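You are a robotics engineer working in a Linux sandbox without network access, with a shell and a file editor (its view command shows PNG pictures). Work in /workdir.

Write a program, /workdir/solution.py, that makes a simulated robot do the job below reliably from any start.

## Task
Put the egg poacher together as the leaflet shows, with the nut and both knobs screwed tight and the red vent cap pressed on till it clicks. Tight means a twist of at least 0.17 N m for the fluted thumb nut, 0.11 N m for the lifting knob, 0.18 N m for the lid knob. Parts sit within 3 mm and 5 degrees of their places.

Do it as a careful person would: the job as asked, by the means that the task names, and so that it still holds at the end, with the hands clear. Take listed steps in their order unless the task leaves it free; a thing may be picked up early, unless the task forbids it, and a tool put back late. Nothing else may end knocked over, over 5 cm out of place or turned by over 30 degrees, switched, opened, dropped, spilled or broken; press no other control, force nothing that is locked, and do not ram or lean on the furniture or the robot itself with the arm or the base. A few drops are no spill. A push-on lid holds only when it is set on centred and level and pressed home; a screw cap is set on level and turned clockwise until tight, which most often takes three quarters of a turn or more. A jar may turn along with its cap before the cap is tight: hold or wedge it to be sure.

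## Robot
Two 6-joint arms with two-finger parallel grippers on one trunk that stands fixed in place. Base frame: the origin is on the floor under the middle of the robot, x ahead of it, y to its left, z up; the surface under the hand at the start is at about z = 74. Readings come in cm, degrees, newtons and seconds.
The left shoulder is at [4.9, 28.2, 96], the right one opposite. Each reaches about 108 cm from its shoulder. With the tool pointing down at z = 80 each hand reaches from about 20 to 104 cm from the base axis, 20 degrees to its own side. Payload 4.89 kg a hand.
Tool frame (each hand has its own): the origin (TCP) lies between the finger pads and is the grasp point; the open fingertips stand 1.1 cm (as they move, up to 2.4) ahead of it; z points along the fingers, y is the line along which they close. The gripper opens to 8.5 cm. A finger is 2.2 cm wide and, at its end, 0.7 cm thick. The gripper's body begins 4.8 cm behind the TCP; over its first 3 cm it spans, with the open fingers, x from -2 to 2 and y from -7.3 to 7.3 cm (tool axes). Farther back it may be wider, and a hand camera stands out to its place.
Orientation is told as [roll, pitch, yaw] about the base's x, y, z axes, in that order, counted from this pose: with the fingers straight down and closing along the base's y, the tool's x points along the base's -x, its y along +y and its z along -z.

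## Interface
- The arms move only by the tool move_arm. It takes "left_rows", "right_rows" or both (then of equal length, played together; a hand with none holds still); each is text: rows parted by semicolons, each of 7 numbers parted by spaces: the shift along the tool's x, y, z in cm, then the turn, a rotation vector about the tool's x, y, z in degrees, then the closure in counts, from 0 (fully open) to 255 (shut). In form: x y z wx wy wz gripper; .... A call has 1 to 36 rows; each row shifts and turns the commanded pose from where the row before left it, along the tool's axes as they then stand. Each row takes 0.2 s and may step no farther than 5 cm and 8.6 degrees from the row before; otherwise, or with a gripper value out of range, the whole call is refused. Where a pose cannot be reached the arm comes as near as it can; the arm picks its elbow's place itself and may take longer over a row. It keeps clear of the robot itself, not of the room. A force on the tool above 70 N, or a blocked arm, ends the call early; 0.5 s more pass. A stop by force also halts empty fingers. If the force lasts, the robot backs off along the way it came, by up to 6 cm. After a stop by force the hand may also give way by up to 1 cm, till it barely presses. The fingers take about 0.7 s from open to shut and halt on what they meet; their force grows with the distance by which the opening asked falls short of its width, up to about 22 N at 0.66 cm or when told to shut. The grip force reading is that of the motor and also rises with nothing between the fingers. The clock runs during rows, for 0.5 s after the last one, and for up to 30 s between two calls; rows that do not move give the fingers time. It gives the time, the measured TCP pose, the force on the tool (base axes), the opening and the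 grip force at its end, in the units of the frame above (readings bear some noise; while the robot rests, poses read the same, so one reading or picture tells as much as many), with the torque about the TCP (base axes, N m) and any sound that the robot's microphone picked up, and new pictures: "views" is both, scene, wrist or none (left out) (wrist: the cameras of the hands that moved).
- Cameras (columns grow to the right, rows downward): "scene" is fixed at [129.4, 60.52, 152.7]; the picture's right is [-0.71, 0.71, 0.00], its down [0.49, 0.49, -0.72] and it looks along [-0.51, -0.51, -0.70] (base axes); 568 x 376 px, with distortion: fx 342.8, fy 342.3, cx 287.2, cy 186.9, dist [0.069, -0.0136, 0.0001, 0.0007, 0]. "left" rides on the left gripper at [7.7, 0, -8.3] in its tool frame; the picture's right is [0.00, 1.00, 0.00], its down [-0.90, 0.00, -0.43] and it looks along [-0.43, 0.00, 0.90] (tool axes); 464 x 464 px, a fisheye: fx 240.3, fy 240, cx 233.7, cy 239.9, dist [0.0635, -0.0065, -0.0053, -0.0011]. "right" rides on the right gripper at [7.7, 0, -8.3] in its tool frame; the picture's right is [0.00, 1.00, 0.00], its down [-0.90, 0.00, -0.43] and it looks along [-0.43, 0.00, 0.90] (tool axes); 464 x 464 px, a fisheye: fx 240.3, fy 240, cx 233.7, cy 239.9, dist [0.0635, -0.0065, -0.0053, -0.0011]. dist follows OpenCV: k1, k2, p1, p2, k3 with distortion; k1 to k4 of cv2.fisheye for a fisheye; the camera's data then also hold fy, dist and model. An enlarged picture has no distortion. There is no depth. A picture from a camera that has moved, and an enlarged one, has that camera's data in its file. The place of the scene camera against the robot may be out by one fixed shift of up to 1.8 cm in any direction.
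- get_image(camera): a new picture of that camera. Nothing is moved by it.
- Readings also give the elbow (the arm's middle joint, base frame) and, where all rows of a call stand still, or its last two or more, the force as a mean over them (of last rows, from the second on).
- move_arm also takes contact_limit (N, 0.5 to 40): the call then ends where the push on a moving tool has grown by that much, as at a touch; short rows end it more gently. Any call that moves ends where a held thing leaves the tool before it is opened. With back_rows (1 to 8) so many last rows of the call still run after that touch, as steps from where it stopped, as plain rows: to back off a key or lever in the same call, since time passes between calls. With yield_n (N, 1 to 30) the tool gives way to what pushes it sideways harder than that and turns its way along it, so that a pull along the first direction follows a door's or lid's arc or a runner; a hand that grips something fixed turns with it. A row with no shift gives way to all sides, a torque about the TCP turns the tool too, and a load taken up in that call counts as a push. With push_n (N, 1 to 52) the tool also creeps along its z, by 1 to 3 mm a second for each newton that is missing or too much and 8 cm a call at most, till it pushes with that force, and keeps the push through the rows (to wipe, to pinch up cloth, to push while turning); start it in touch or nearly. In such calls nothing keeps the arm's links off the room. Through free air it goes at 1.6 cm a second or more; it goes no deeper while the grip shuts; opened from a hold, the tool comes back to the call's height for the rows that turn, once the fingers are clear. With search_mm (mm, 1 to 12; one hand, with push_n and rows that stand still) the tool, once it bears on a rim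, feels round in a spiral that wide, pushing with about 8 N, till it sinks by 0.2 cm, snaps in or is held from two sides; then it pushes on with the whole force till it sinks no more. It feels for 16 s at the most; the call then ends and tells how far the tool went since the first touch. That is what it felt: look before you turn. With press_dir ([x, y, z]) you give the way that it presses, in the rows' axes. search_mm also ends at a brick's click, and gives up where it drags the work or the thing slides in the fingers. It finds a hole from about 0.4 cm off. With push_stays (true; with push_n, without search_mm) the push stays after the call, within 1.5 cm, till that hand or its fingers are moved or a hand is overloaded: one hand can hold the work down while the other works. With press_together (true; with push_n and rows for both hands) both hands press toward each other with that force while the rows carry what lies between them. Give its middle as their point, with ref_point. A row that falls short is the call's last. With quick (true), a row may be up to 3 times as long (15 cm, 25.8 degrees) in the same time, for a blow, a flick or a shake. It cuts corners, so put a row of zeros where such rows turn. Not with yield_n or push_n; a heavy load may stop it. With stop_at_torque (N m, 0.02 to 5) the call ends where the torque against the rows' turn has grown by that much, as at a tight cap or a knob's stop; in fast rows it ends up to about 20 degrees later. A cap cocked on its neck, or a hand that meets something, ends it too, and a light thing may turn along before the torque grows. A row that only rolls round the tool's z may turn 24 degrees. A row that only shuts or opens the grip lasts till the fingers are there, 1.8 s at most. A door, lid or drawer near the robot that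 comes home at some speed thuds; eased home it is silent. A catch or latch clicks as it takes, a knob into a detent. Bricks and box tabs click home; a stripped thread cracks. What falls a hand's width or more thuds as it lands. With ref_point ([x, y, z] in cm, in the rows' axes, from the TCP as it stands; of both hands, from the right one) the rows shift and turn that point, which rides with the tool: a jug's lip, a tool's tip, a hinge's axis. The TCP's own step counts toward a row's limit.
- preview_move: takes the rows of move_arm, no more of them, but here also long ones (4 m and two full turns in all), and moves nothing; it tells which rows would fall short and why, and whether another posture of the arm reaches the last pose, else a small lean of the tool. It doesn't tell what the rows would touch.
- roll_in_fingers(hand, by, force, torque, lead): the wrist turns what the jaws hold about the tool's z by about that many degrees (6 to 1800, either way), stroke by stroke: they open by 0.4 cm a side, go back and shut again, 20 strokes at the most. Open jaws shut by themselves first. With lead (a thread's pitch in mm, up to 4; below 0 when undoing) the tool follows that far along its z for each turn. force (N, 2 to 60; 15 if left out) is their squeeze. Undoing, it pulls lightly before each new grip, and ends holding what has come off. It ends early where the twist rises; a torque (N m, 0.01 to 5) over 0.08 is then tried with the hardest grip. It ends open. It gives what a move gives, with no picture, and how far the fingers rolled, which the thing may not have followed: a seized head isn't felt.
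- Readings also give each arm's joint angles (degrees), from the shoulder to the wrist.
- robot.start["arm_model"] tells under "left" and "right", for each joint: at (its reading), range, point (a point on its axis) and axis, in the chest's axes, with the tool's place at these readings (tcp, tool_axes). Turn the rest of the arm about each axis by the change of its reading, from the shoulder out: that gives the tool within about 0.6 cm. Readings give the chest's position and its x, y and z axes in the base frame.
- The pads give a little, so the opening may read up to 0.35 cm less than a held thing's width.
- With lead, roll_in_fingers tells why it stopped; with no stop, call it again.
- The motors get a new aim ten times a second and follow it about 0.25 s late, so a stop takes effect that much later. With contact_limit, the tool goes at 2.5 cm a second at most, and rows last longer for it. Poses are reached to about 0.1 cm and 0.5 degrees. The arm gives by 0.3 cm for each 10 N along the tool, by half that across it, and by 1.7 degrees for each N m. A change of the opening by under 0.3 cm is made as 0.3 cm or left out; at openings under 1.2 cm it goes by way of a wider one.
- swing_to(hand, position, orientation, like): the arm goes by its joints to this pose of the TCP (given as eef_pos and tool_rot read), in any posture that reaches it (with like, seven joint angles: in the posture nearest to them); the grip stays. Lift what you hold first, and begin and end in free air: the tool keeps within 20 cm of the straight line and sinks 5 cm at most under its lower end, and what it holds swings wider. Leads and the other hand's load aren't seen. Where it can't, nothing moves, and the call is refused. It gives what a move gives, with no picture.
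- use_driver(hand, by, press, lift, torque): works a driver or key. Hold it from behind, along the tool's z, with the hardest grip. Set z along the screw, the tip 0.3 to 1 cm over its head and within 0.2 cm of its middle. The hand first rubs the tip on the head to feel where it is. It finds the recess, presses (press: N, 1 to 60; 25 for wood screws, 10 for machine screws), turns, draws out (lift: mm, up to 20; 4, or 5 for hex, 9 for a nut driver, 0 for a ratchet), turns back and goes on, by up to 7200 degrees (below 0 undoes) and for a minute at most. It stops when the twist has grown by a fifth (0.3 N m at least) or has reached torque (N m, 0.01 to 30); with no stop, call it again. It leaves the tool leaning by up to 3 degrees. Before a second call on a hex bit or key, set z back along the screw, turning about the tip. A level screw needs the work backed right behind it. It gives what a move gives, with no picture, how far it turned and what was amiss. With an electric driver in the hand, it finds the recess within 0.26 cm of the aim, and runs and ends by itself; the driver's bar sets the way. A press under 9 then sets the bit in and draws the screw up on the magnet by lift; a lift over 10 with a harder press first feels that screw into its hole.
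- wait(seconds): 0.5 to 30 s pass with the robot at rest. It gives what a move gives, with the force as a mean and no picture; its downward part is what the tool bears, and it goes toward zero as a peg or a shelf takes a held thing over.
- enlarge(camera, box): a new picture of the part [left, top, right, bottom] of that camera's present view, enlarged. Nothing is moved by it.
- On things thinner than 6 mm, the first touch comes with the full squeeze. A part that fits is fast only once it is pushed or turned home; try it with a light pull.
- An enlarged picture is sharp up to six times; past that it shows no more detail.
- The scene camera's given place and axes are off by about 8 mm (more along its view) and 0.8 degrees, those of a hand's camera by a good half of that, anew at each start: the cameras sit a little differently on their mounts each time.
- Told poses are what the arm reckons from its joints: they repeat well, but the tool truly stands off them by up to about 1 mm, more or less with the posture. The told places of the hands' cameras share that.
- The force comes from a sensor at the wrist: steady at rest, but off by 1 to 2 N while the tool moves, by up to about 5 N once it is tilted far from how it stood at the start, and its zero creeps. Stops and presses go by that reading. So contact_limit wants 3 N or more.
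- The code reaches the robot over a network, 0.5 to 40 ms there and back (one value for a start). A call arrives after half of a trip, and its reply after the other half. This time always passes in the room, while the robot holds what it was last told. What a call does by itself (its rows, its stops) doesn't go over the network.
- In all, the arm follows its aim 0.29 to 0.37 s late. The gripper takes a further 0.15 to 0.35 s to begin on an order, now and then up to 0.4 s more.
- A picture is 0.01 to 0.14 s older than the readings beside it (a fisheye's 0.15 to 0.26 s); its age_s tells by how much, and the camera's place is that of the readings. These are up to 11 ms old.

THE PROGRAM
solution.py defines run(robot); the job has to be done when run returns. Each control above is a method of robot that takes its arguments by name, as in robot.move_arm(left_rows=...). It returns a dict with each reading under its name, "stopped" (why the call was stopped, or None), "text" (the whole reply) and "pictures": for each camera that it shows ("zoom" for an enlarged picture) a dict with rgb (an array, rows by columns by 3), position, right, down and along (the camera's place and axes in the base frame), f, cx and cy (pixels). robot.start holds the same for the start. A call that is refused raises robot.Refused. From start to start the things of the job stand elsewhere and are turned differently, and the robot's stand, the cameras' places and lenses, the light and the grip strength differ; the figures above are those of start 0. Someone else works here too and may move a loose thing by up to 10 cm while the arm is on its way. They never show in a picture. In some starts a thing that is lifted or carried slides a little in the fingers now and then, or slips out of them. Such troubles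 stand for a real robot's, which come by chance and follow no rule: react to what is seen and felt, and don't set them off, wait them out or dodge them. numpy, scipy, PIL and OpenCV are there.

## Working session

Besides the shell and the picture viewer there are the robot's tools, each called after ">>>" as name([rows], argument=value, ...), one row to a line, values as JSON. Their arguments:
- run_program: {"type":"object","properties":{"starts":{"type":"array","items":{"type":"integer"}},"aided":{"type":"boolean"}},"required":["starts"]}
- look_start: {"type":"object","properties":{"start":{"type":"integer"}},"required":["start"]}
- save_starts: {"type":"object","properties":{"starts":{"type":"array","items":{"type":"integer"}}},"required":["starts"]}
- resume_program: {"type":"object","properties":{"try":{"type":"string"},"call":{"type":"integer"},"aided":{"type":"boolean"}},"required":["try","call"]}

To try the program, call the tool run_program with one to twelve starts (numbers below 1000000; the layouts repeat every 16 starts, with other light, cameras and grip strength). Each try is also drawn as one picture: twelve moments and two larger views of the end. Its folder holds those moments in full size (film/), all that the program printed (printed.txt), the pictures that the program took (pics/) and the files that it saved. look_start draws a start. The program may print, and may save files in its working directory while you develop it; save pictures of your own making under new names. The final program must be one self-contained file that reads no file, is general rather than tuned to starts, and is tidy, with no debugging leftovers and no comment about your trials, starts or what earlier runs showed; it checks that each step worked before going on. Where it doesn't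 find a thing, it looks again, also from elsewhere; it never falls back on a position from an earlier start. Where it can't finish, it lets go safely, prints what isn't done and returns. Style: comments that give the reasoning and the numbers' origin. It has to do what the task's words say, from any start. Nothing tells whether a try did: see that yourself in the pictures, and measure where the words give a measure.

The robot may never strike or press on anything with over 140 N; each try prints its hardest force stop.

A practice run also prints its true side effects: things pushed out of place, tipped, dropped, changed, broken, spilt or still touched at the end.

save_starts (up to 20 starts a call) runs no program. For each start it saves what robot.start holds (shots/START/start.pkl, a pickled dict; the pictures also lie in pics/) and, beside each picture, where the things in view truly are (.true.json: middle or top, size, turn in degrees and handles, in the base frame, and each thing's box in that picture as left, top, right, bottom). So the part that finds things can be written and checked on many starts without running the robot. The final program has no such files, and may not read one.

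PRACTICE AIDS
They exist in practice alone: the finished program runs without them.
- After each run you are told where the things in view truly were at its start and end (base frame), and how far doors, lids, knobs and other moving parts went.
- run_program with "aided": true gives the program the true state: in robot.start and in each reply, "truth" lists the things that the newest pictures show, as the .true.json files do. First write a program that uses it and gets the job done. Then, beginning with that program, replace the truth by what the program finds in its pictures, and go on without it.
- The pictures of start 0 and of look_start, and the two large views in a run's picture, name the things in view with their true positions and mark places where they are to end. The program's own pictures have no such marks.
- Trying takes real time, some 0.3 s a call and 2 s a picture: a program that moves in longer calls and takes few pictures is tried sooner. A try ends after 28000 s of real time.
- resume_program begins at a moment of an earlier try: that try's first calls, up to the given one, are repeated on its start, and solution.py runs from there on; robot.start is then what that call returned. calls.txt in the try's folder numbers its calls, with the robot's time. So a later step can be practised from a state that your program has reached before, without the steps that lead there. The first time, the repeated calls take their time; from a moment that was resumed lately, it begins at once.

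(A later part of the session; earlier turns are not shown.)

```bash
cd /workdir; cat src/60_work.py src/70_fit.py
```

```text
# ----------------------------------------------------------------------------
# Moving about, and finding out where things are
# ----------------------------------------------------------------------------

# TCP places (x, y to the hand's own side, height over the table) that together
# show all that the arms reach; the later ones are for a second look.
LOOKOUTS = [(60, 12, 36), (84, 12, 32), (84, 42, 32), (58, 45, 34)]
MORE_LOOKOUTS = [(45, 30, 38), (72, 28, 33), (72, 0, 34), (72, 58, 33), (90, 28, 31), (42, 55, 36)]
LEAST_SCORE = 0.55       # a part in plain view scores over 0.7 by its colours
LEAST_SHARE = 0.42       # and shows edges along over half its outline; a wrong one seldom 0.4

Finding = namedtuple("Finding", "merit part hand view")


def least_share(kind):
    """A coloured part stands out all round, so more is asked of it."""
    return 0.65 if kind in HUE_OF else LEAST_SHARE


class Surveyor(Planner):
    def rest_pose(self, hand):
        """Out to its own side and high, where it hides nothing and leaves the other hand the table."""
        return tool_pose((48, math.copysign(58, hand.arm.shoulder[1]), self.table + 38), 0)

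    def load_of(self, hand):
        if not hand.part:
            return None
        balls = hand.part.kind.balls.copy()
        balls[:, :3] = apply(inv(hand.hold), balls[:, :3])
        return balls

    def check_hold(self, hand):
        """The fingers shut further if the part has left them."""
        part = hand.part
        if part and hand.opening < 0.6 * hand.grip.width:
            if part.base:
                part.part_from_base()
            part.pose = hand.held_pose
            part.pose = shift(*part.middle[:2], self.table) @ shift(*-part.kind.shape.middle[:2])
            part.lost, hand.part, hand.tare = True, None, None
            if flat_gap(part.pose, self.the(PAN).pose) < 20 and self.the(LID).loose:      # it may have struck the cups
                for other in self.parts:
                    other.checked &= other.kind is not CUP
            raise Trouble(f"the {part.kind.name} has slipped out of the fingers")

    def rest(self, hand):
        if gap(hand.pose, self.rest_pose(hand))[0] > 3:
            self.drive(hand, self.rest_pose(hand), hand.opening)

    def travel(self, hand, goal, opening=None):
        """Brings a hand to goal by a free way; the other one makes room first."""
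        for other in self.hands:
            if other is not hand:
                self.rest(other)
        self.drive(hand, goal, hand.opening if opening is None else opening)

    def drive(self, hand, goal, opening):
        way = self.way(hand, hand.pose, goal, max(opening, hand.opening), [hand.part], self.load_of(hand))
        if way is None:
            raise Trouble("there is no free way")
        if not hand.part:
            hand.set_closure(opening)
        hand.tare = None
        reply = hand.play(paced(way, 3.0 if hand.part else 4.0), still=2)
        self.check_hold(hand)
        if reply["stopped"]:
            raise Trouble(f"the {hand.name} arm was stopped: {reply['stopped']}")

    def viewpoint(self, hand, point, yaw, lean, distance):
        """The tool's pose that has point in the middle of the picture."""
        pose = tool_pose((0, 0, 0), yaw, lean)
        camera = pose @ hand.camera
        return shift(*(point - distance * camera[:3, 2] - camera[:3, 3])) @ pose

    def heading_to(self, hand, point):
        return math.degrees(math.atan2(*(point - hand.arm.shoulder)[1::-1]))

    def go_to_see(self, point, distance, hands=None, first_yaw=0):
        """Brings a camera about that far from point, looking nearly straight down; gives its hand."""
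        options = []
        for hand in hands or self.hands:
            angles = list(itertools.product(first_yaw + np.array([0, 35, -35, 70, -70]), (0, -12, 12, 24)))
            poses = np.array([self.viewpoint(hand, point, self.heading_to(hand, point) + a, lean, distance) for a, lean in angles])
            costs = self.pose_costs(hand, poses, FULL_OPENING) + [abs(a - first_yaw) / 150 + abs(lean) / 30 for a, lean in angles]
            options += [(cost + flat_gap(hand.pose, pose) / 100, hand, pose) for cost, pose in zip(costs, poses) if np.isfinite(cost)]
        if not options:
            raise Trouble("no camera can be brought there")
        _, hand, pose = min(options, key=lambda option: option[0])
        self.travel(hand, pose, FULL_OPENING)
        return hand

    def lookouts(self, places):
        """Visits these lookouts with each hand, as far as it can."""
        for hand in self.hands:
            for x, y, height in places:
                pose = tool_pose((x, math.copysign(y, hand.arm.shoulder[1]), self.table + height), 0)
                if np.isfinite(self.pose_costs(hand, pose[None], FULL_OPENING)[0]):
                    self.travel(hand, pose, FULL_OPENING)
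                    yield hand

    def on_table(self, view, pose):
        """The pose moved along the line of sight till it stands on the table."""
        way = pose[:3, 3] - view.pose[:3, 3]
        return level(*(pose[:3, 3] + way * (self.table - pose[2, 3]) / way[2]), yaw_of(pose))

    def scan(self, hand, view, kinds, known):
        """Takes a close look at whatever resembles one of kinds and is not a known part."""
        hues, findings = HueMap(view, self.table), []
        for kind in kinds:
            for score, _, pose in hues.sightings(kind, COUNTS[kind] + 1):
                part = Part(kind, pose)
                sure = known + [finding.part for finding in findings if finding.merit > 0.6]
                if score < LEAST_SCORE or any(other.covers(part.middle) for other in sure):
                    continue
                turns = range(0, 360, 45) if kind is PAN else [0]      # its bracket may lie anywhere around it
                close = hand.close_up(np.vstack([apply(pose @ turn(z=a), kind.shape.corners) for a in turns]), 1.5)
                pose, share = identify(kind, close, pose)
                if share > LEAST_SHARE:
                    findings.append(Finding(score * share, Part(kind, self.on_table(close, pose)), hand, close))
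        return findings

    def survey(self):
        """Finds every part and the leaflet, and calibrates both hand cameras."""
        self.parts = [Part(UNSEEN, shift(z=self.table))]
        views, findings, chosen = [], [], []
        for places in (LOOKOUTS, MORE_LOOKOUTS):
            for hand in self.lookouts(places):
                views.append(hand.picture())
                findings += self.scan(hand, views[-1], COUNTS, [f.part for f in findings if f.merit > 0.6])
            chosen = []
            for finding in sorted(findings, key=lambda f: -f.merit):
                part = finding.part
                if (sum(c.part.kind is part.kind for c in chosen) < COUNTS[part.kind]
                        and not any(c.part.covers(part.middle) or part.covers(c.part.middle) for c in chosen)):
                    chosen.append(finding)
            missing = [kind.name for kind, count in COUNTS.items() if sum(c.part.kind is kind for c in chosen) < count]
            if not missing:
                break
        else:
            raise Trouble("not found: " + ", ".join(missing))
        self.parts = [Part(LEAFLET, find_leaflet(views, self.table))] + [finding.part for finding in chosen]

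        self.table = float(np.mean([self.calibrate(hand) for hand in self.hands[::-1]]))
        for view in views:
            hand = min(self.hands, key=lambda h: np.linalg.norm(view.told[:3, 3] - h.arm.shoulder))
            view.pose = view.told @ hand.mount
        self.the(LEAFLET).pose = find_leaflet(views, self.table)
        for _, part, hand, view in chosen:
            view.pose = view.told @ hand.mount
            part.pose, _ = identify(part.kind, view, level(*part.pose[:2, 3], self.table, yaw_of(part.pose)))
            part.pose, _ = locate(part.kind, [view], self.on_table(view, part.pose), 0.5)
        corners = np.vstack([apply(part.pose, part.kind.shape.corners)[:, :2] for part in self.parts if part.kind is not LEAFLET])
        self.bare = corners[ConvexHull(corners).vertices]

    def calibrate(self, hand):
        """Measures how the camera sits on its mount, by looking at one part
        from five sides. Gives the height of the part's foot: the table's."""
        orbit = [(-110, 0, 1.15), (-55, 20, 0.9), (0, -20, 1.1), (55, 15, 0.9), (110, 0, 1.15)]
        tours = []
        for part in self.parts:
            if part.kind in (PLATE, CUP, LID):
                heading, distance = self.heading_to(hand, part.middle), 20 + part.kind.shape.radius
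                poses = np.array([self.viewpoint(hand, part.middle, heading + a, lean, distance * k) for a, lean, k in orbit])
                costs = self.pose_costs(hand, poses, FULL_OPENING)
                tours.append((np.minimum(costs, 3).sum() + 2 * (part.kind is LID), part, poses[np.isfinite(costs)]))
        for _, part, poses in sorted(tours, key=lambda tour: tour[0]):
            views = []
            for pose in poses:
                self.travel(hand, pose, FULL_OPENING)
                views.append(hand.close_up(apply(part.pose, part.kind.shape.corners), 2.0))
            if len(views) >= 3:
                mount, pose, share = fit_mount(part.kind.shape, views, part.pose)
                if share > 0.7:
                    hand.mount = mount
                    return pose[2, 3]
        raise Trouble(f"the {hand.name} camera could not be calibrated")

    def views_of(self, hand, part, margin, focus=None):
        """Close-ups of a part and of a spot on it; the parts in front of it become blinds."""
        if hand.part:
            hand.part.pose = hand.held_pose
        corners = apply(part.pose, part.look.shape.corners)
        views = [hand.close_up(corners, margin)] + ([] if focus is None else [hand.close_up(focus[None])])
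        eye, probes = views[0].pose[:3, 3], corners[::len(corners) // 150 + 1]
        for other in self.parts:
            if other is not part and not (other.lost and other.loose) and (other.kind, part.look) != (HANDLE, HANDLED_PAN):
                back = inv(other.pose)
                for solid in other.kind.shape.solids:
                    if solid.hides(apply(back, probes), apply(back, eye), 0.3).any():
                        for view in views:
                            view.blinds.append((solid, other.pose))
        return views

    def measure(self, hand, part, span=1.2, sweep=0.0, focus=None):
        """Corrects the pose of a part that stands where it was, or near by."""
        views = self.views_of(hand, part, span, focus)
        pose, share = locate(part.look, views, part.pose, span, 0 if part.fallen else sweep, on_the_level(part.pose))
        if share < (LEAST_SHARE if part.fallen else least_share(part.kind)):
            part.lost = True
            raise Trouble(f"the {part.kind.name} is not where it was")
        part.move(pose)

    def searching(self, point):
        """Brings a camera over point from several sides, then over the whole table."""
        for distance, yaw in ((32, 0), (38, 70), (38, -70)):
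            try:
                yield self.go_to_see(point, distance, first_yaw=yaw)
            except Trouble:
                continue
        yield from self.lookouts(LOOKOUTS)

    def landings(self, part, pose, way):
        """The poses on the line from pose along way in which the part rests on the table or on other parts."""
        poses = np.array([shift(*(way * height / way[2])) @ pose for height in np.arange(0, 15, 0.25)])
        others = self.supposing([other for other in self.parts if not (other.lost and other.loose)])
        free = others.room(place_balls(poses, part.kind.balls), part.kind.balls[:, 3]) > -0.4
        return poses[free & ~np.r_[False, free[:-1]]]

    def clues(self, view, part):
        """Poses near which a part may lie: patches of its hue that no other part explains."""
        known = [other for other in self.parts if not (other.lost and other.loose)
                 and (other.kind is LEAFLET or HUE_OF.get(other.kind) == HUE_OF.get(part.kind))]
        return [landing for score, _, pose in HueMap(view, self.table, known).sightings(part.kind, 3, False) if score > 0.25
                for landing in self.landings(part, pose, view.pose[:3, 3] - pose[:3, 3])]

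    def examine(self, part, view, starts):
        """Adds close-ups from two more sides to tell how a part lies. Gives whether it is there."""
        kind, views = part.kind, [view]
        part.pose = climb(kind, views, starts[0])[0]
        for yaw in (70, -70):
            hand = self.go_to_see(part.middle, 20 + kind.shape.radius, first_yaw=yaw)
            views += self.views_of(hand, part, 5.0)
        pose = max((climb(kind, views, start)[0] for start in starts), key=lambda pose: evidence(kind.whole, views, pose))
        part.fallen = tilt_of(pose) > 5 or abs(pose[2, 3] - self.table) > 0.4
        if part.fallen:
            part.pose, _ = locate(kind, views, pose, 0.3, 180, ANY_POSE)
        else:
            part.pose, _ = locate(kind, views, level(*pose[:2, 3], self.table, yaw_of(pose)), 0.3, 180)
        return evidence(kind.shape, views, part.pose)[1] > least_share(kind)

    def find_again(self, part):
        """Looks for a loose part that was moved or has fallen."""
        last, tried = part.pose, []
        for look, hand in enumerate(self.searching(part.middle)):
            clues = [(pose, 2.5) for pose in self.clues(hand.picture(), part) if all(gap(pose, p)[0] > 2 for p in tried)]
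            # On the pan a grey part makes no patch, so the spot where it was lost counts too.
            clues += [(pose, 7.0) for pose in self.landings(part, last, UP)] * (look < 3)
            hints = []
            for part.pose, span in clues:
                view, = self.views_of(hand, part, span + 2.5)
                starts = guesses(part.kind, view, part.pose, span)
                hints.append((climb(part.kind, [view], starts[0])[1], part.pose, view, starts))
            for share, clue, view, starts in sorted(hints, key=lambda hint: -hint[0]):
                tried.append(clue)
                if share > LEAST_SHARE - 0.05 and self.examine(part, view, starts):
                    part.lost = False
                    return
            part.pose = last
        raise Trouble(f"the {part.kind.name} was not found again")

    def find_pan_again(self):
        """Looks for the pan by its edges, since what is in it changes its colours."""
        pan = self.the(PAN)
        for hand in self.searching(pan.middle):
            turned = [pan.pose @ turn(z=a) for a in range(-90, 91, 4)]
            pan.move(search(pan.look.shape, [hand.picture()], turned, 12, 0.5, 80))
            pose, share = locate(pan.look, self.views_of(hand, pan, 1.5), pan.pose, 1.5, 180)
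            if share > LEAST_SHARE + 0.1:
                pan.move(pose)
                for part in self.parts:
                    part.lost &= part.loose
                return
        raise Trouble("the pan was not found again")


# ----------------------------------------------------------------------------
# Handling: taking a part, seeing how it lies in the fingers, setting it down
# ----------------------------------------------------------------------------

def in_fingers(hold):
    """How a held part can stray: it slides along the pads and swings about the
    line through them; across them it can only seem to move."""
    x, y, z = hold[:3, :3].T
    swing = np.r_[np.cross(apply(hold, (0, 0, 1)), y) * math.radians(1), y]
    return np.array([np.r_[0.15 * x, 0, 0, 0], np.r_[0.15 * z, 0, 0, 0], 1.5 * swing,
                     np.r_[0.03 * y, 0, 0, 0], np.r_[0, 0, 0, 0.5 * z]]).T


class Handler(Surveyor):
    def seize(self, part, hand, grip):
        """Grips a part and sees how it lies in the fingers."""
        kind, planned = part.kind, part.pose
        self.travel(hand, planned @ grip.hold @ shift(z=-BACK_OFF), grip.opening)
        self.measure(hand, part, sweep=180 if kind in (CUP, LID, NUT, LIFTING_KNOB) else 10)
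        far, angle = gap(planned, part.pose)
        if angle > 35 or (far > 0.5 or angle > 4) and self.table_costs(hand, part, part.pose, [grip])[0] == np.inf:
            raise Trouble(f"the {kind.name} needs another grip")
        self.grasp(hand, part, grip, part.pose @ grip.hold)
        # The fingers have centred the part, and turned it if it has flats.
        views = self.views_of(hand, part, 0.7)
        pose, share = locate(kind, views, part.pose, 0.5, 25 * (kind is PLATE), on_the_level(part.pose))
        if share > LEAST_SHARE:
            part.pose = pose
        hand.part, hand.grip, hand.hold = part, grip, inv(part.pose) @ hand.pose
        pose, hand.share = fit(kind.shape, views, part.pose, in_fingers(hand.hold))
        hand.bias = inv(part.pose) @ pose

    def take(self, part, hand, grip):
        self.seize(part, hand, grip)
        hand.line(hand.aim @ shift(z=-BACK_OFF), 0.8)
        self.check_hold(hand)

    def grasp(self, hand, part, grip, tool):
        """Comes in along the fingers and shuts them; backs out if they meet anything or nothing."""
        hand.settle(tool @ shift(z=1 - BACK_OFF))
        if not hand.line(tool, 0.5, contact_limit=TOUCH + 2)["stopped"] and gap(hand.pose, tool)[0] < 0.5:
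            if gap(hand.pose, tool)[0] > 0.15:
                hand.settle(tool)
            hand.move_fingers(0)
            # The pads give by up to 0.35 cm, and a cup gripped across its rim gives too.
            if 0.92 * grip.width - 0.35 < hand.opening < grip.width + 0.35:
                return
            hand.move_fingers(grip.opening)
        hand.line(tool @ shift(z=-BACK_OFF), 0.8)
        part.lost = part.loose
        part.misses.append((hand, grip.hold))
        raise Trouble(f"the {part.kind.name} was not gripped")

    def see_hold(self, hand):
        """Sees how the held part lies now; gives by how much it has slid (cm).
        The same fit was made as it was taken, so the fit's own error cancels."""
        self.check_hold(hand)
        part, expected = hand.part, hand.held_pose
        views = self.views_of(hand, part, 1.0)
        pose, share = locate(part.kind, views, expected @ hand.bias, 1.0, 0, in_fingers(hand.hold))
        if share < 0.5 * hand.share:
            return np.inf
        pose = pose @ inv(hand.bias)
        hand.hold = inv(pose) @ hand.pose
        return np.linalg.norm(apply(pose, part.kind.shape.corners) - apply(expected, part.kind.shape.corners), axis=1).max()

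    def lower(self, hand, goal, height, beyond=0.25):
        """Lowers the held part from height above goal till it touches; gives the height that is left."""
        above, hand.tare = raised(goal @ hand.hold, height), None
        if not hand.line(above, 0.5, contact_limit=TOUCH + 2)["stopped"]:
            hand.settle(above)
            self.check_hold(hand)
            hand.tare = hand.force
            hand.line(raised(hand.aim, -height - beyond), max(0.1, (height + beyond) / 35), contact_limit=TOUCH)
        self.check_hold(hand)
        return hand.held_pose[2, 3] - goal[2, 3]

    def let_go(self, hand, back):
        """Opens without pressing, and draws the hand away to the pose back."""
        hand.part.pose = hand.held_pose
        if hand.tare is not None and hand.push > 3:
            hand.line(raised(hand.aim, -GIVE[2] * (1 - hand.push)))
        hand.move_fingers(hand.grip.opening)
        hand.part = hand.tare = None
        hand.line(back, 0.8, still=1)

    def touch_down(self, hand, pose):
        """Brings the held part down on the table at pose, by touch. Gives whether it lies as planned."""
        kind, back = hand.part.kind, pose @ hand.hold @ shift(z=-BACK_OFF)
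        self.travel(hand, back)
        seen = self.see_hold(hand) < np.inf
        left = self.lower(hand, pose, 1.5, 0.6)
        # If its hold is not known, an early touch may also be its own hanging edge.
        if left > (1.0 if seen else 1.0 + 0.25 * kind.shape.radius):
            self.blocked.append(apply(pose, kind.shape.corners))
            hand.line(back, 0.5)
            raise Trouble("something lies on the spot")
        return seen and abs(left) < 0.4

    def put_down(self, hand, pose, doubted=False):
        """Sets the held part on the table; a doubted or tilted one is then looked at from all sides."""
        part = hand.part
        part.lost = not self.touch_down(hand, pose) or doubted or tilt_of(pose) > 1
        self.let_go(hand, hand.pose @ shift(z=-BACK_OFF))
        part.pose, part.fallen, part.misses = level(*part.pose[:2, 3], self.table, yaw_of(part.pose)), False, []
        if not part.lost:
            self.measure(hand, part, sweep=10)

    def park(self, hand, doubted=True):
        """Sets what the hand holds on a free spot near by."""
        hand.part.pose = hand.held_pose
        move = self.stand(hand.part, [Move(0, hand, hand.grip._replace(hold=hand.hold), None)])
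        self.put_down(hand, move.goal, doubted)

    def stand_up(self, part):
        move = self.stand(part, self.takes(part))
        self.take(part, move.hand, move.grip)
        self.put_down(move.hand, move.goal, True)

    def empty(self, hand):
        self.check_hold(hand)
        if hand.part and hand.part.base:      # it may be on its thread
            self.let_go(hand, raised(hand.pose, BACK_OFF))
        elif hand.part:
            self.park(hand)

    def put_right(self):
        """Empties the hands, looks for what was missed, and stands up what has fallen."""
        for hand in self.hands:
            self.empty(hand)
        if any(part.lost and not part.loose for part in self.parts):
            self.find_pan_again()
        for _ in range(6):
            for part in self.parts:
                if part.lost:
                    self.find_again(part)
            fallen = [part for part in self.parts if part.fallen]
            if not fallen:
                return
            self.stand_up(fallen[0])
        raise Trouble(f"the {fallen[0].kind.name} can't be stood up")
```

```bash
cd /workdir; cat src/80_job.py
```

```text
# ----------------------------------------------------------------------------
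# The job
# ----------------------------------------------------------------------------

# pitch (cm) is measured; tight (N m) is the task's. The trivet and the lid would
# turn along, so they are pressed down (N) while the thread runs and as it tightens.
Thread = namedtuple("Thread", "pitch tight running_push tightening_push")
# seats are poses in the frame of the part named by on. The part is brought in
# rise cm above its seat and can first touch entry cm above it. It is in if it
# comes to rest between the heights rests; a tapered cup then drops by itself.
Step = namedtuple("Step", "kind on seats rise entry rests thread", defaults=[(-0.25, 0.25), None])


def any_turn(x, z):
    return [level(x, 0, z, a) for a in ALL_ROUND]


CUP_STEP = Step(CUP, PLATE, [level(0, 0, -2.3, a) @ shift(HOLE_RING) for a in HOLES], 8.0, 3.2, (-0.25, 0.6))
STEPS = [
    Step(HANDLE, PAN, [HANDLE_SEAT], 4.5, 2.4),
    Step(NUT, PAN, any_turn(13.6, 6.2), 3.5, 0.8, (0.4, 1.0), Thread(0.11, 0.17, 2, 2)),
    Step(TRIVET, PAN, [level(0, 0, 0.4, a) for a in (0, 120, 240)], 8.5, 6.7),
    Step(PLATE, TRIVET, [level(0, 0, 3.25, a) for a in (0, 90, 180, 270)], 5.5, 3.4),
    Step(LIFTING_KNOB, PLATE, any_turn(0, 1.85), 4.0, 0.8, (0.4, 1.0), Thread(0.12, 0.11, 8, 18)),
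    CUP_STEP, CUP_STEP, CUP_STEP, CUP_STEP,
    Step(LID, PAN, [level(0, 0, 6.3, VENT)], 4.0, 0.9),
    Step(GUARD, LID, any_turn(0, 4.82), 5.0, 2.1),
    Step(LID_KNOB, LID, any_turn(0, 6.02), 4.0, 0.9, (0.3, 1.0), Thread(0.12, 0.18, 11, 24)),
    Step(CAP, LID, any_turn(6.0, 3.02), 4.0, 1.1, (-0.2, 0.45)),
]
STEP_OF = {step.kind: step for step in STEPS}
SEATED = 0.25            # cm; the task allows 0.3
MOST_SLIDE = 0.45        # cm; a part that has slid farther is set down and taken anew
MOST_SHIFT, MOST_TURN = 0.15, 2.5        # half of what the task allows
ROLL_A_ROW = 20          # degrees; 24 are allowed
HARD_GRIP = 3.0          # the cost from which a grip is so strained that the part is better swept nearer
ATTEMPTS = 14           # at one step, counting its checks
TABLE = 74.0             # the stated height; the survey measures it


class Fitter(Handler):
    def place_of(self, kind):
        """Where a part sits in the finished poacher."""
        step = STEP_OF.get(kind)
        return self.place_of(step.on) @ step.seats[0] if step else self.the(PAN).pose

    def goal_of(self, step):
        poses = self.place_of(step.on) @ np.array(step.seats)
        taken = [rider.pose for rider in self.the(step.on).riders if rider.kind is step.kind]
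        free = np.array([pose for pose in poses if all(flat_gap(pose, other) > 2 for other in taken)])
        return Goal(free, raised(free, step.rise), [g for g in step.kind.grips if g.fits], step.thread is not None)

    def shut_in(self, kind):
        """The loose parts that this one, in its place, would touch or make hard to grip."""
        later = self.supposing([p for p in self.parts if p.kind is not kind] + [Part(kind, self.place_of(kind))])
        for part in self.parts:
            if part.loose and part.kind is not kind:
                apart = later.the(kind).distance(apply(part.pose, part.kind.shape.corners)).min()
                if apart < 1.5 or (apart < 15 and later.ease(part) > max(2.5, self.ease(part) + 0.3)):
                    yield part

    def aside(self, part):
        return self.detour(part, part.pose, self.goal_of(STEP_OF[part.kind]))

    def next_move(self, parts, goal):
        """The next move that brings one of parts toward the goal: the part to move,
        the move, and whether it ends at the goal."""
        moves = [(part, move, True) for part in parts if (move := self.direct(part, part.pose, goal))]
        moves = moves or [(part, move, False) for part in parts if (move := self.detour(part, part.pose, goal))]
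        if moves:
            return min(moves, key=lambda option: option[1].cost)
        for other in sorted(self.parts, key=lambda other: flat_gap(other.pose, parts[0].pose)):
            if other.loose and other is not parts[0] and flat_gap(other.pose, parts[0].pose) < 30:
                without = self.supposing([part for part in self.parts if part is not other])
                if without.ease(parts[0]) < np.inf and (move := self.aside(other)):
                    return other, move, False
        raise Trouble(f"no way was found to bring the {parts[0].kind.name} in")

    def fetch(self, kind, goal):
        """Takes a part with a grip that suits the goal; gives the hand and the pose to go to."""
        for _ in range(8):
            self.put_right()
            part, move, final = self.next_move([part for part in self.parts if part.kind is kind and part.loose], goal)
            self.take(part, move.hand, move.grip)
            if final:
                return move.hand, move.goal
            self.put_down(move.hand, move.goal)
        raise Trouble(f"the {kind.name} could not be brought within reach")

    def make_room(self, kind):
        """Moves away the loose parts that this one would shut in."""
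        for part in list(self.shut_in(kind)):
            if move := self.aside(part):
                self.take(part, move.hand, move.grip)
                self.put_down(move.hand, move.goal)

    def sweep_in(self):
        """While the handle is still loose, pushes into reach with it what lies too far off."""
        for part in self.parts:
            while (part.loose and part.kind not in (HANDLE, TRIVET) and part.swept < 3
                   and self.ease_alone(part, part.pose) > HARD_GRIP and (goal := self.sweeps(part))):
                part.swept += 1
                hand, start = self.fetch(HANDLE, goal)
                stroke = goal.entries[self.goal_costs(hand, hand.part, hand.grip, goal).argmin()] @ inv(start)
                self.touch_down(hand, start)
                # It glides just over the table, so as to catch even a flat part.
                hand.line(raised(hand.pose, 0.12 - GIVE[2] * hand.push), still=1)
                hand.line(stroke @ hand.aim, 0.4, contact_limit=2 * TOUCH)
                part.pose, part.lost = stroke @ part.pose, True
                hand.line(shift(*-0.15 * stroke[:3, 3]) @ raised(hand.aim, 0.3), 0.5)
                hand.line(hand.aim @ shift(z=-BACK_OFF))
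                self.park(hand, False)
                self.put_right()

    def look_pose(self, hand, kind, hover):
        """From where the hand sees the seat. The handle hides the pins below it and
        the lid the whole pan, so these two are held to one side."""
        if kind is HANDLE:
            poses = np.array([hover @ shift(y=y) for y in (5, -5)])
        elif kind is LID:
            axis = level(*self.the(PAN).pose[:3, 3])
            aside = shift(*(-10 * hover[:3, 0] * [1, 1, 0] + 8 * UP)) @ hover
            poses = np.array([axis @ turn(z=a) @ inv(axis) @ aside for a in sorted(range(-180, 180, 30), key=abs)])
        else:
            return hover
        costs = self.pose_costs(hand, poses, hand.opening, [hand.part], self.load_of(hand))
        return poses[np.argmin(costs + 0.15 * np.arange(len(poses)))]

    def insert(self, hand, step, seat):
        """Lines the held part up with its seat by sight, and lowers it in. What
        catches on a rim is tried again, in the end a little to each side."""
        kind, base = step.kind, self.the(step.on)
        for x, y in ((0, 0), (0, 0), (0.12, 0), (-0.12, 0), (0, 0.12), (0, -0.12)):
            self.travel(hand, self.look_pose(hand, kind, raised(base.pose @ seat @ hand.hold, step.rise)))
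            if self.see_hold(hand) > MOST_SLIDE:
                raise Trouble(f"the {kind.name} has slid in the fingers")
            before = base.pose
            self.measure(hand, base, 1.0, 0, (base.pose @ seat)[:3, 3] + min(step.entry, 2.4) * UP)
            if kind is LID:      # the bit of rim in view only shows that the pan is still there
                base.move(before)
            goal = shift(x, y) @ base.pose @ seat
            if kind in (HANDLE, LID):
                self.travel(hand, raised(goal @ hand.hold, step.rise))
            left = self.lower(hand, goal, step.entry + 0.4)
            # A long part that catches at one end swings in the fingers before the push grows.
            swung = kind.shape.radius > 3 and MOST_SLIDE < self.see_hold(hand) < np.inf
            if step.rests[0] < left < step.rests[1] and not swung:
                return
            hand.line(raised(hand.pose, step.rise - left), 0.5)
            if swung:
                raise Trouble(f"the {kind.name} caught and swung in the fingers")
        raise Trouble(f"the {kind.name} does not go in")

    def free_roll(self, hand, way):
        """How far the wrist can roll from here, clockwise (way 1) or back (-1)."""
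        angles = np.arange(5, 340, 5)
        poses = np.array([hand.aim @ turn(z=way * a) for a in angles])
        q, ok = hand.arm.solve(poses)
        # Where the arm has little room already, it is enough not to lose any.
        room = self.arm_room(hand, q, hand.grip.opening, [hand.part])
        ok &= room > min(LEAST_ROOM, room[0] - 0.1)
        return 5 * int(np.argmin(np.r_[ok, False]))

    def regrip(self, hand, tool):
        """Opens, rolls back as far as the wrist can by whole flats, and shuts again about tool."""
        period = hand.part.kind.period or 5
        unloaded = raised(hand.aim, GIVE[2] * hand.push)
        hand.play([unloaded])
        hand.move_fingers(hand.grip.opening)
        hand.tare = None
        angle = self.free_roll(hand, -1) // period * period
        rows = math.ceil(angle / ROLL_A_ROW)
        hand.play([hand.aim @ turn(z=-angle * k / rows) for k in range(1, rows + 1)], still=1)
        hand.settle(tool_pose(tool, yaw_of(hand.pose)))
        hand.tare, zero = hand.force, hand.torque[2]
        hand.move_fingers(0)
        self.check_hold(hand)
        return zero

    def start_thread(self, hand, thread):
        """The first stroke goes about the part's own axis, however it lies in the fingers."""
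        axis = level(*hand.held_pose[:3, 3])
        first = raised(hand.aim, GIVE[2] * (hand.push - min(thread.running_push, 5)))
        angles = np.arange(8, self.free_roll(hand, 1), 8)
        hand.play([first] + [axis @ level(0, 0, -thread.pitch * a / 360, -a) @ inv(axis) @ first for a in angles],
                  stop_at_torque=0.12)
        self.check_hold(hand)

    def screw(self, hand, thread):
        """Runs the held nut or knob down its thread, stroke by stroke, and tightens it."""
        part, lift = hand.part, hand.grip.hold[2, 3]
        x, y, height = hand.held_pose[:3, 3] + lift * UP
        home = (part.base.pose @ part.seat)[2, 3] + lift
        hand.hold = hand.grip.hold
        # Every thread is home within seven turns.
        for _ in range(16):
            zero = self.regrip(hand, (x, y, max(height, home)))
            pressed = raised(hand.aim, -GIVE[2] * thread.running_push)
            angle = self.free_roll(hand, 1)
            angles = np.linspace(0, angle, math.ceil(angle / ROLL_A_ROW) + 1)
            reply = hand.play([pressed] + [pressed @ level(0, 0, thread.pitch * a / 360, a) for a in angles],
                              stop_at_torque=min(0.65 * thread.tight, 0.09))
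            height = hand.pose[2, 3]
            if reply["stopped"] or height < home + 0.05:
                if self.free_roll(hand, 1) < 45:
                    zero = self.regrip(hand, (x, y, max(height, home)))
                if self.tighten(hand, thread, zero):
                    if height > home + SEATED + 0.1:
                        self.unscrew(hand, thread)
                        raise Trouble(f"the {part.kind.name} was stuck above its seat")
                    part.fast = True
                    return
        raise Trouble(f"the {part.kind.name} does not get tight")

    def unscrew(self, hand, thread):
        """Turns the held nut or knob back till it comes off."""
        hand.play([raised(hand.aim, GIVE[2] * hand.push)])
        hand.tare = None
        for _ in range(2):
            hand.call("roll_in_fingers", hand=hand.name, by=-1800, lead=-10 * thread.pitch, force=30)
            if hand.opening < hand.grip.width + 0.3:
                hand.part.part_from_base()
                hand.line(raised(hand.pose, 3), 0.5)
                return

    def tighten(self, hand, thread, zero):
        """Turns on by small steps, reading the twist at rest, till it is well over
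        the task's figure: the reading is uncertain by 0.03 N m."""
        aim = raised(hand.aim, GIVE[2] * (hand.push - thread.tightening_push))
        twists = []
        for angle in range(0, 42, 3):
            hand.play([aim @ turn(z=angle)], still=2)
            twists.append(hand.torque[2] - zero)
            if twists[-1] > thread.tight + 0.06:
                return True
        if hand.part.kind is NUT and max(twists) > 0.1:
            # The fingers slip on the nut at about this twist; this control squeezes harder.
            hand.play([raised(hand.aim, GIVE[2] * hand.push)])
            hand.heard, hand.tare = "", None
            hand.call("roll_in_fingers", hand=hand.name, by=120, lead=10 * thread.pitch, torque=thread.tight + 0.08)
            hand.tare = hand.force
            return "torque asked for" in hand.heard
        return max(twists) > thread.tight + 0.035

    def press_cap(self, cap):
        """Presses the cap home with the shut fingertips, harder by steps, till it snaps on."""
        tip = cap.pose[:3, 3] + (tip_ahead(0) + CAP.shape.corners[:, 2].max()) * UP
        tools = np.array([tool_pose(tip, yaw) for yaw in ALL_ROUND])
        options = [(cost + gap(hand.pose, tool)[1] / 200 + flat_gap(hand.pose, tool) / 50, hand, tool)
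                   for hand in self.hands for cost, tool in zip(self.pose_costs(hand, tools, 0, [cap]), tools)]
        _, hand, tool = min(options, key=lambda option: option[0])
        self.travel(hand, raised(tool, 4), 0)
        hand.settle(raised(tool, 1.8))
        hand.tare, hand.heard = hand.force, ""
        hand.line(raised(tool, -0.2), 0.1, contact_limit=TOUCH)
        # Push fits take up to 45 N, so a cap that bears more without a sound is on already.
        for _ in range(10):
            cap.fast = "snap" in hand.heard or "click" in hand.heard or hand.push > 48
            if cap.fast or hand.pose[2, 3] < tool[2, 3] - 0.6:
                break
            hand.line(raised(hand.aim, -GIVE[2] * min(10, 53 - hand.push)), 0.1, still=2)
        cap.fast &= abs(hand.pose[2, 3] - tool[2, 3]) < SEATED + 0.1
        hand.line(raised(hand.pose, 4), 0.4)
        hand.tare = None

    def install(self, step):
        """Brings a part to its place and leaves it there."""
        if step.kind is HANDLE:
            self.sweep_in()
        if step.kind in (HANDLE, LID):
            self.make_room(step.kind)
        hand, place = self.fetch(step.kind, self.goal_of(step))
        part, base, seat = hand.part, self.the(step.on), inv(self.place_of(step.on)) @ place
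        self.insert(hand, step, seat)
        part.join(base, seat if step.kind is CUP else step.seats[0])
        if step.thread:
            self.start_thread(hand, step.thread)
            self.screw(hand, step.thread)
        self.leave_seated(hand)

    def leave_seated(self, hand):
        part = hand.part
        self.let_go(hand, raised(hand.pose, BACK_OFF))
        part.pose = part.base.pose @ part.seat

    def best_grip(self, part, poses, spins=False):
        """The hand and grip that can take a seated part through these poses."""
        goal = Goal(poses, raised(poses, BACK_OFF), [g for g in part.kind.grips if g.fits and g.cost < 0.8], spins)
        options = [(self.goal_costs(hand, part, grip, goal).max() + grip.cost + flat_gap(hand.pose, part.pose) / 50, hand, grip)
                   for hand in self.hands for grip in goal.grips]
        cost, hand, grip = min(options, key=lambda option: option[0])
        if cost == np.inf:
            raise Trouble(f"the {part.kind.name} can't be gripped where it sits")
        return hand, grip

    def finish(self, part):
        """Makes sure that a part sits as it should, and puts right what doesn't."""
        thread = STEP_OF[part.kind].thread
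        for _ in range(5):
            correction = self.inspect(part)
            if thread and not part.fast:
                hand, grip = self.best_grip(part, part.pose[None], True)
                self.seize(part, hand, grip)
                hand.tare = hand.force
                self.screw(hand, thread)
                self.leave_seated(hand)
            elif part.kind is CAP and not part.fast:
                self.press_cap(part)
            elif correction:
                self.adjust(part, correction)
            else:
                part.checked = True
                return
        raise Trouble(f"the {part.kind.name} does not sit as it should")

    def inspect(self, part):
        """Looks at a fitted part from above. Gives the shift and turn that would set
        it straight, or None if it is. With a knob that is the part which it holds
        fast: tightening may have turned that along."""
        kind, base, pan = part.kind, part.base, self.the(PAN)
        judged = base if kind in (LIFTING_KNOB, LID_KNOB) else part
        point = judged.middle if kind is HANDLE else np.r_[judged.pose[:2, 3], judged.middle[2]]
        hand = self.go_to_see(point, 20 + judged.kind.shape.radius)
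        if self.the(LID).loose:
            self.measure(hand, pan, 1.0)
        if base is not pan:
            self.measure(hand, base, 1.0, 180 * (judged is base))
        if kind is CUP and self.correction(base):      # the cup has turned the plate
            self.the(LIFTING_KNOB).checked = False
        pose, share = locate(kind, self.views_of(hand, part, 1.0), part.pose, 0.8, 180 if STEP_OF[kind].thread else 10)
        if share > least_share(kind) and flat_gap(pose, base.pose @ part.seat) < 0.5:
            part.pose = pose
        elif kind is CAP or not part.fast:             # a tight thread has been felt, and needs no picture
            part.part_from_base()
            part.lost = True
            raise Trouble(f"the {kind.name} is not in its place")
        if kind is NUT:
            pan.look = HANDLED_PAN
        if kind in (TRIVET, PLATE, CUP):
            return self.correction(part, base.pose @ part.seat, kind is TRIVET)
        return self.correction(base) if judged is base else None

    def correction(self, part, place=None, shifts=True):
        """The shift and turn that bring a part to its place, or None if they are small.
        A part that hangs in a hole or on a stud can only be turned."""
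        place = self.place_of(part.kind) if place is None else place
        off = (place - part.pose)[:2, 3] * shifts
        angle = wrap(yaw_of(place) - yaw_of(part.pose), part.kind.period)
        return (off, angle) if abs(angle) > MOST_TURN or np.linalg.norm(off) > MOST_SHIFT else None

    def adjust(self, part, correction):
        """Grips a seated part, lifts it a little with what hangs on it, and sets it straight."""
        off, angle = correction
        shares = np.linspace(0, 1, math.ceil(abs(angle) / 15) + 2)
        poses = np.array([shift(*off * k) @ part.pose @ turn(z=angle * k) for k in shares])
        hand, grip = self.best_grip(part, poses)
        tools = poses @ grip.hold
        self.travel(hand, tools[0] @ shift(z=-BACK_OFF), grip.opening)
        self.grasp(hand, part, grip, tools[0])
        lifted = raised(tools, 0.25)
        hand.line(lifted[0], 0.1)
        hand.play([pose for a, b in zip(lifted, lifted[1:]) for pose in straight(a, b, 0.1, 5)], still=1)
        hand.line(tools[-1], 0.1, still=1, contact_limit=TOUCH + 2)
        hand.move_fingers(grip.opening)
        hand.line(raised(hand.pose, BACK_OFF), 0.8)
        judged = part.base if STEP_OF[part.kind].thread else part
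        judged.move(poses[-1] @ inv(part.pose) @ judged.pose)

    def to_do(self):
        """The leaflet's steps whose parts have not been seen to sit as they should, each with its part if it is on."""
        joined, steps = [part for part in self.parts if part.base], []
        for step in STEPS:
            part = next((part for part in joined if part.kind is step.kind), None)
            joined = [other for other in joined if other is not part]
            steps += [(step, part)] * (part is None or not part.checked)
        return steps

    def assemble(self):
        """Works through the leaflet; after any trouble it takes up the first open step again."""
        attempts, fewest = 0, len(STEPS)
        while steps := self.to_do():
            if len(steps) < fewest:
                attempts, fewest = 0, len(steps)
            (step, part), attempts = steps[0], attempts + 1
            if attempts > ATTEMPTS:
                raise Trouble(f"the {step.kind.name} could not be fitted")
            try:
                self.put_right()
                self.finish(part) if part and part.base else self.install(step)
            except Trouble as trouble:
                print(f"Trying again, since {trouble}.")

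    def clear_hands(self):
        """Lets go of what is still held, and takes the hands away."""
        for hand in self.hands:
            try:
                self.empty(hand)
                self.rest(hand)
            except Trouble:
                hand.line(hand.aim @ shift(z=-2 * BACK_OFF), contact_limit=2 * TOUCH)


def run(robot):
    fitter = Fitter([Hand(robot, name) for name in ("left", "right")], TABLE)
    try:
        fitter.survey()
        fitter.assemble()
        print("The egg poacher is put together.")
    except Trouble as trouble:
        print(f"Stopped, since {trouble}. Not done:", ", ".join(step.kind.name for step, _ in fitter.to_do()))
    fitter.clear_hands()
```

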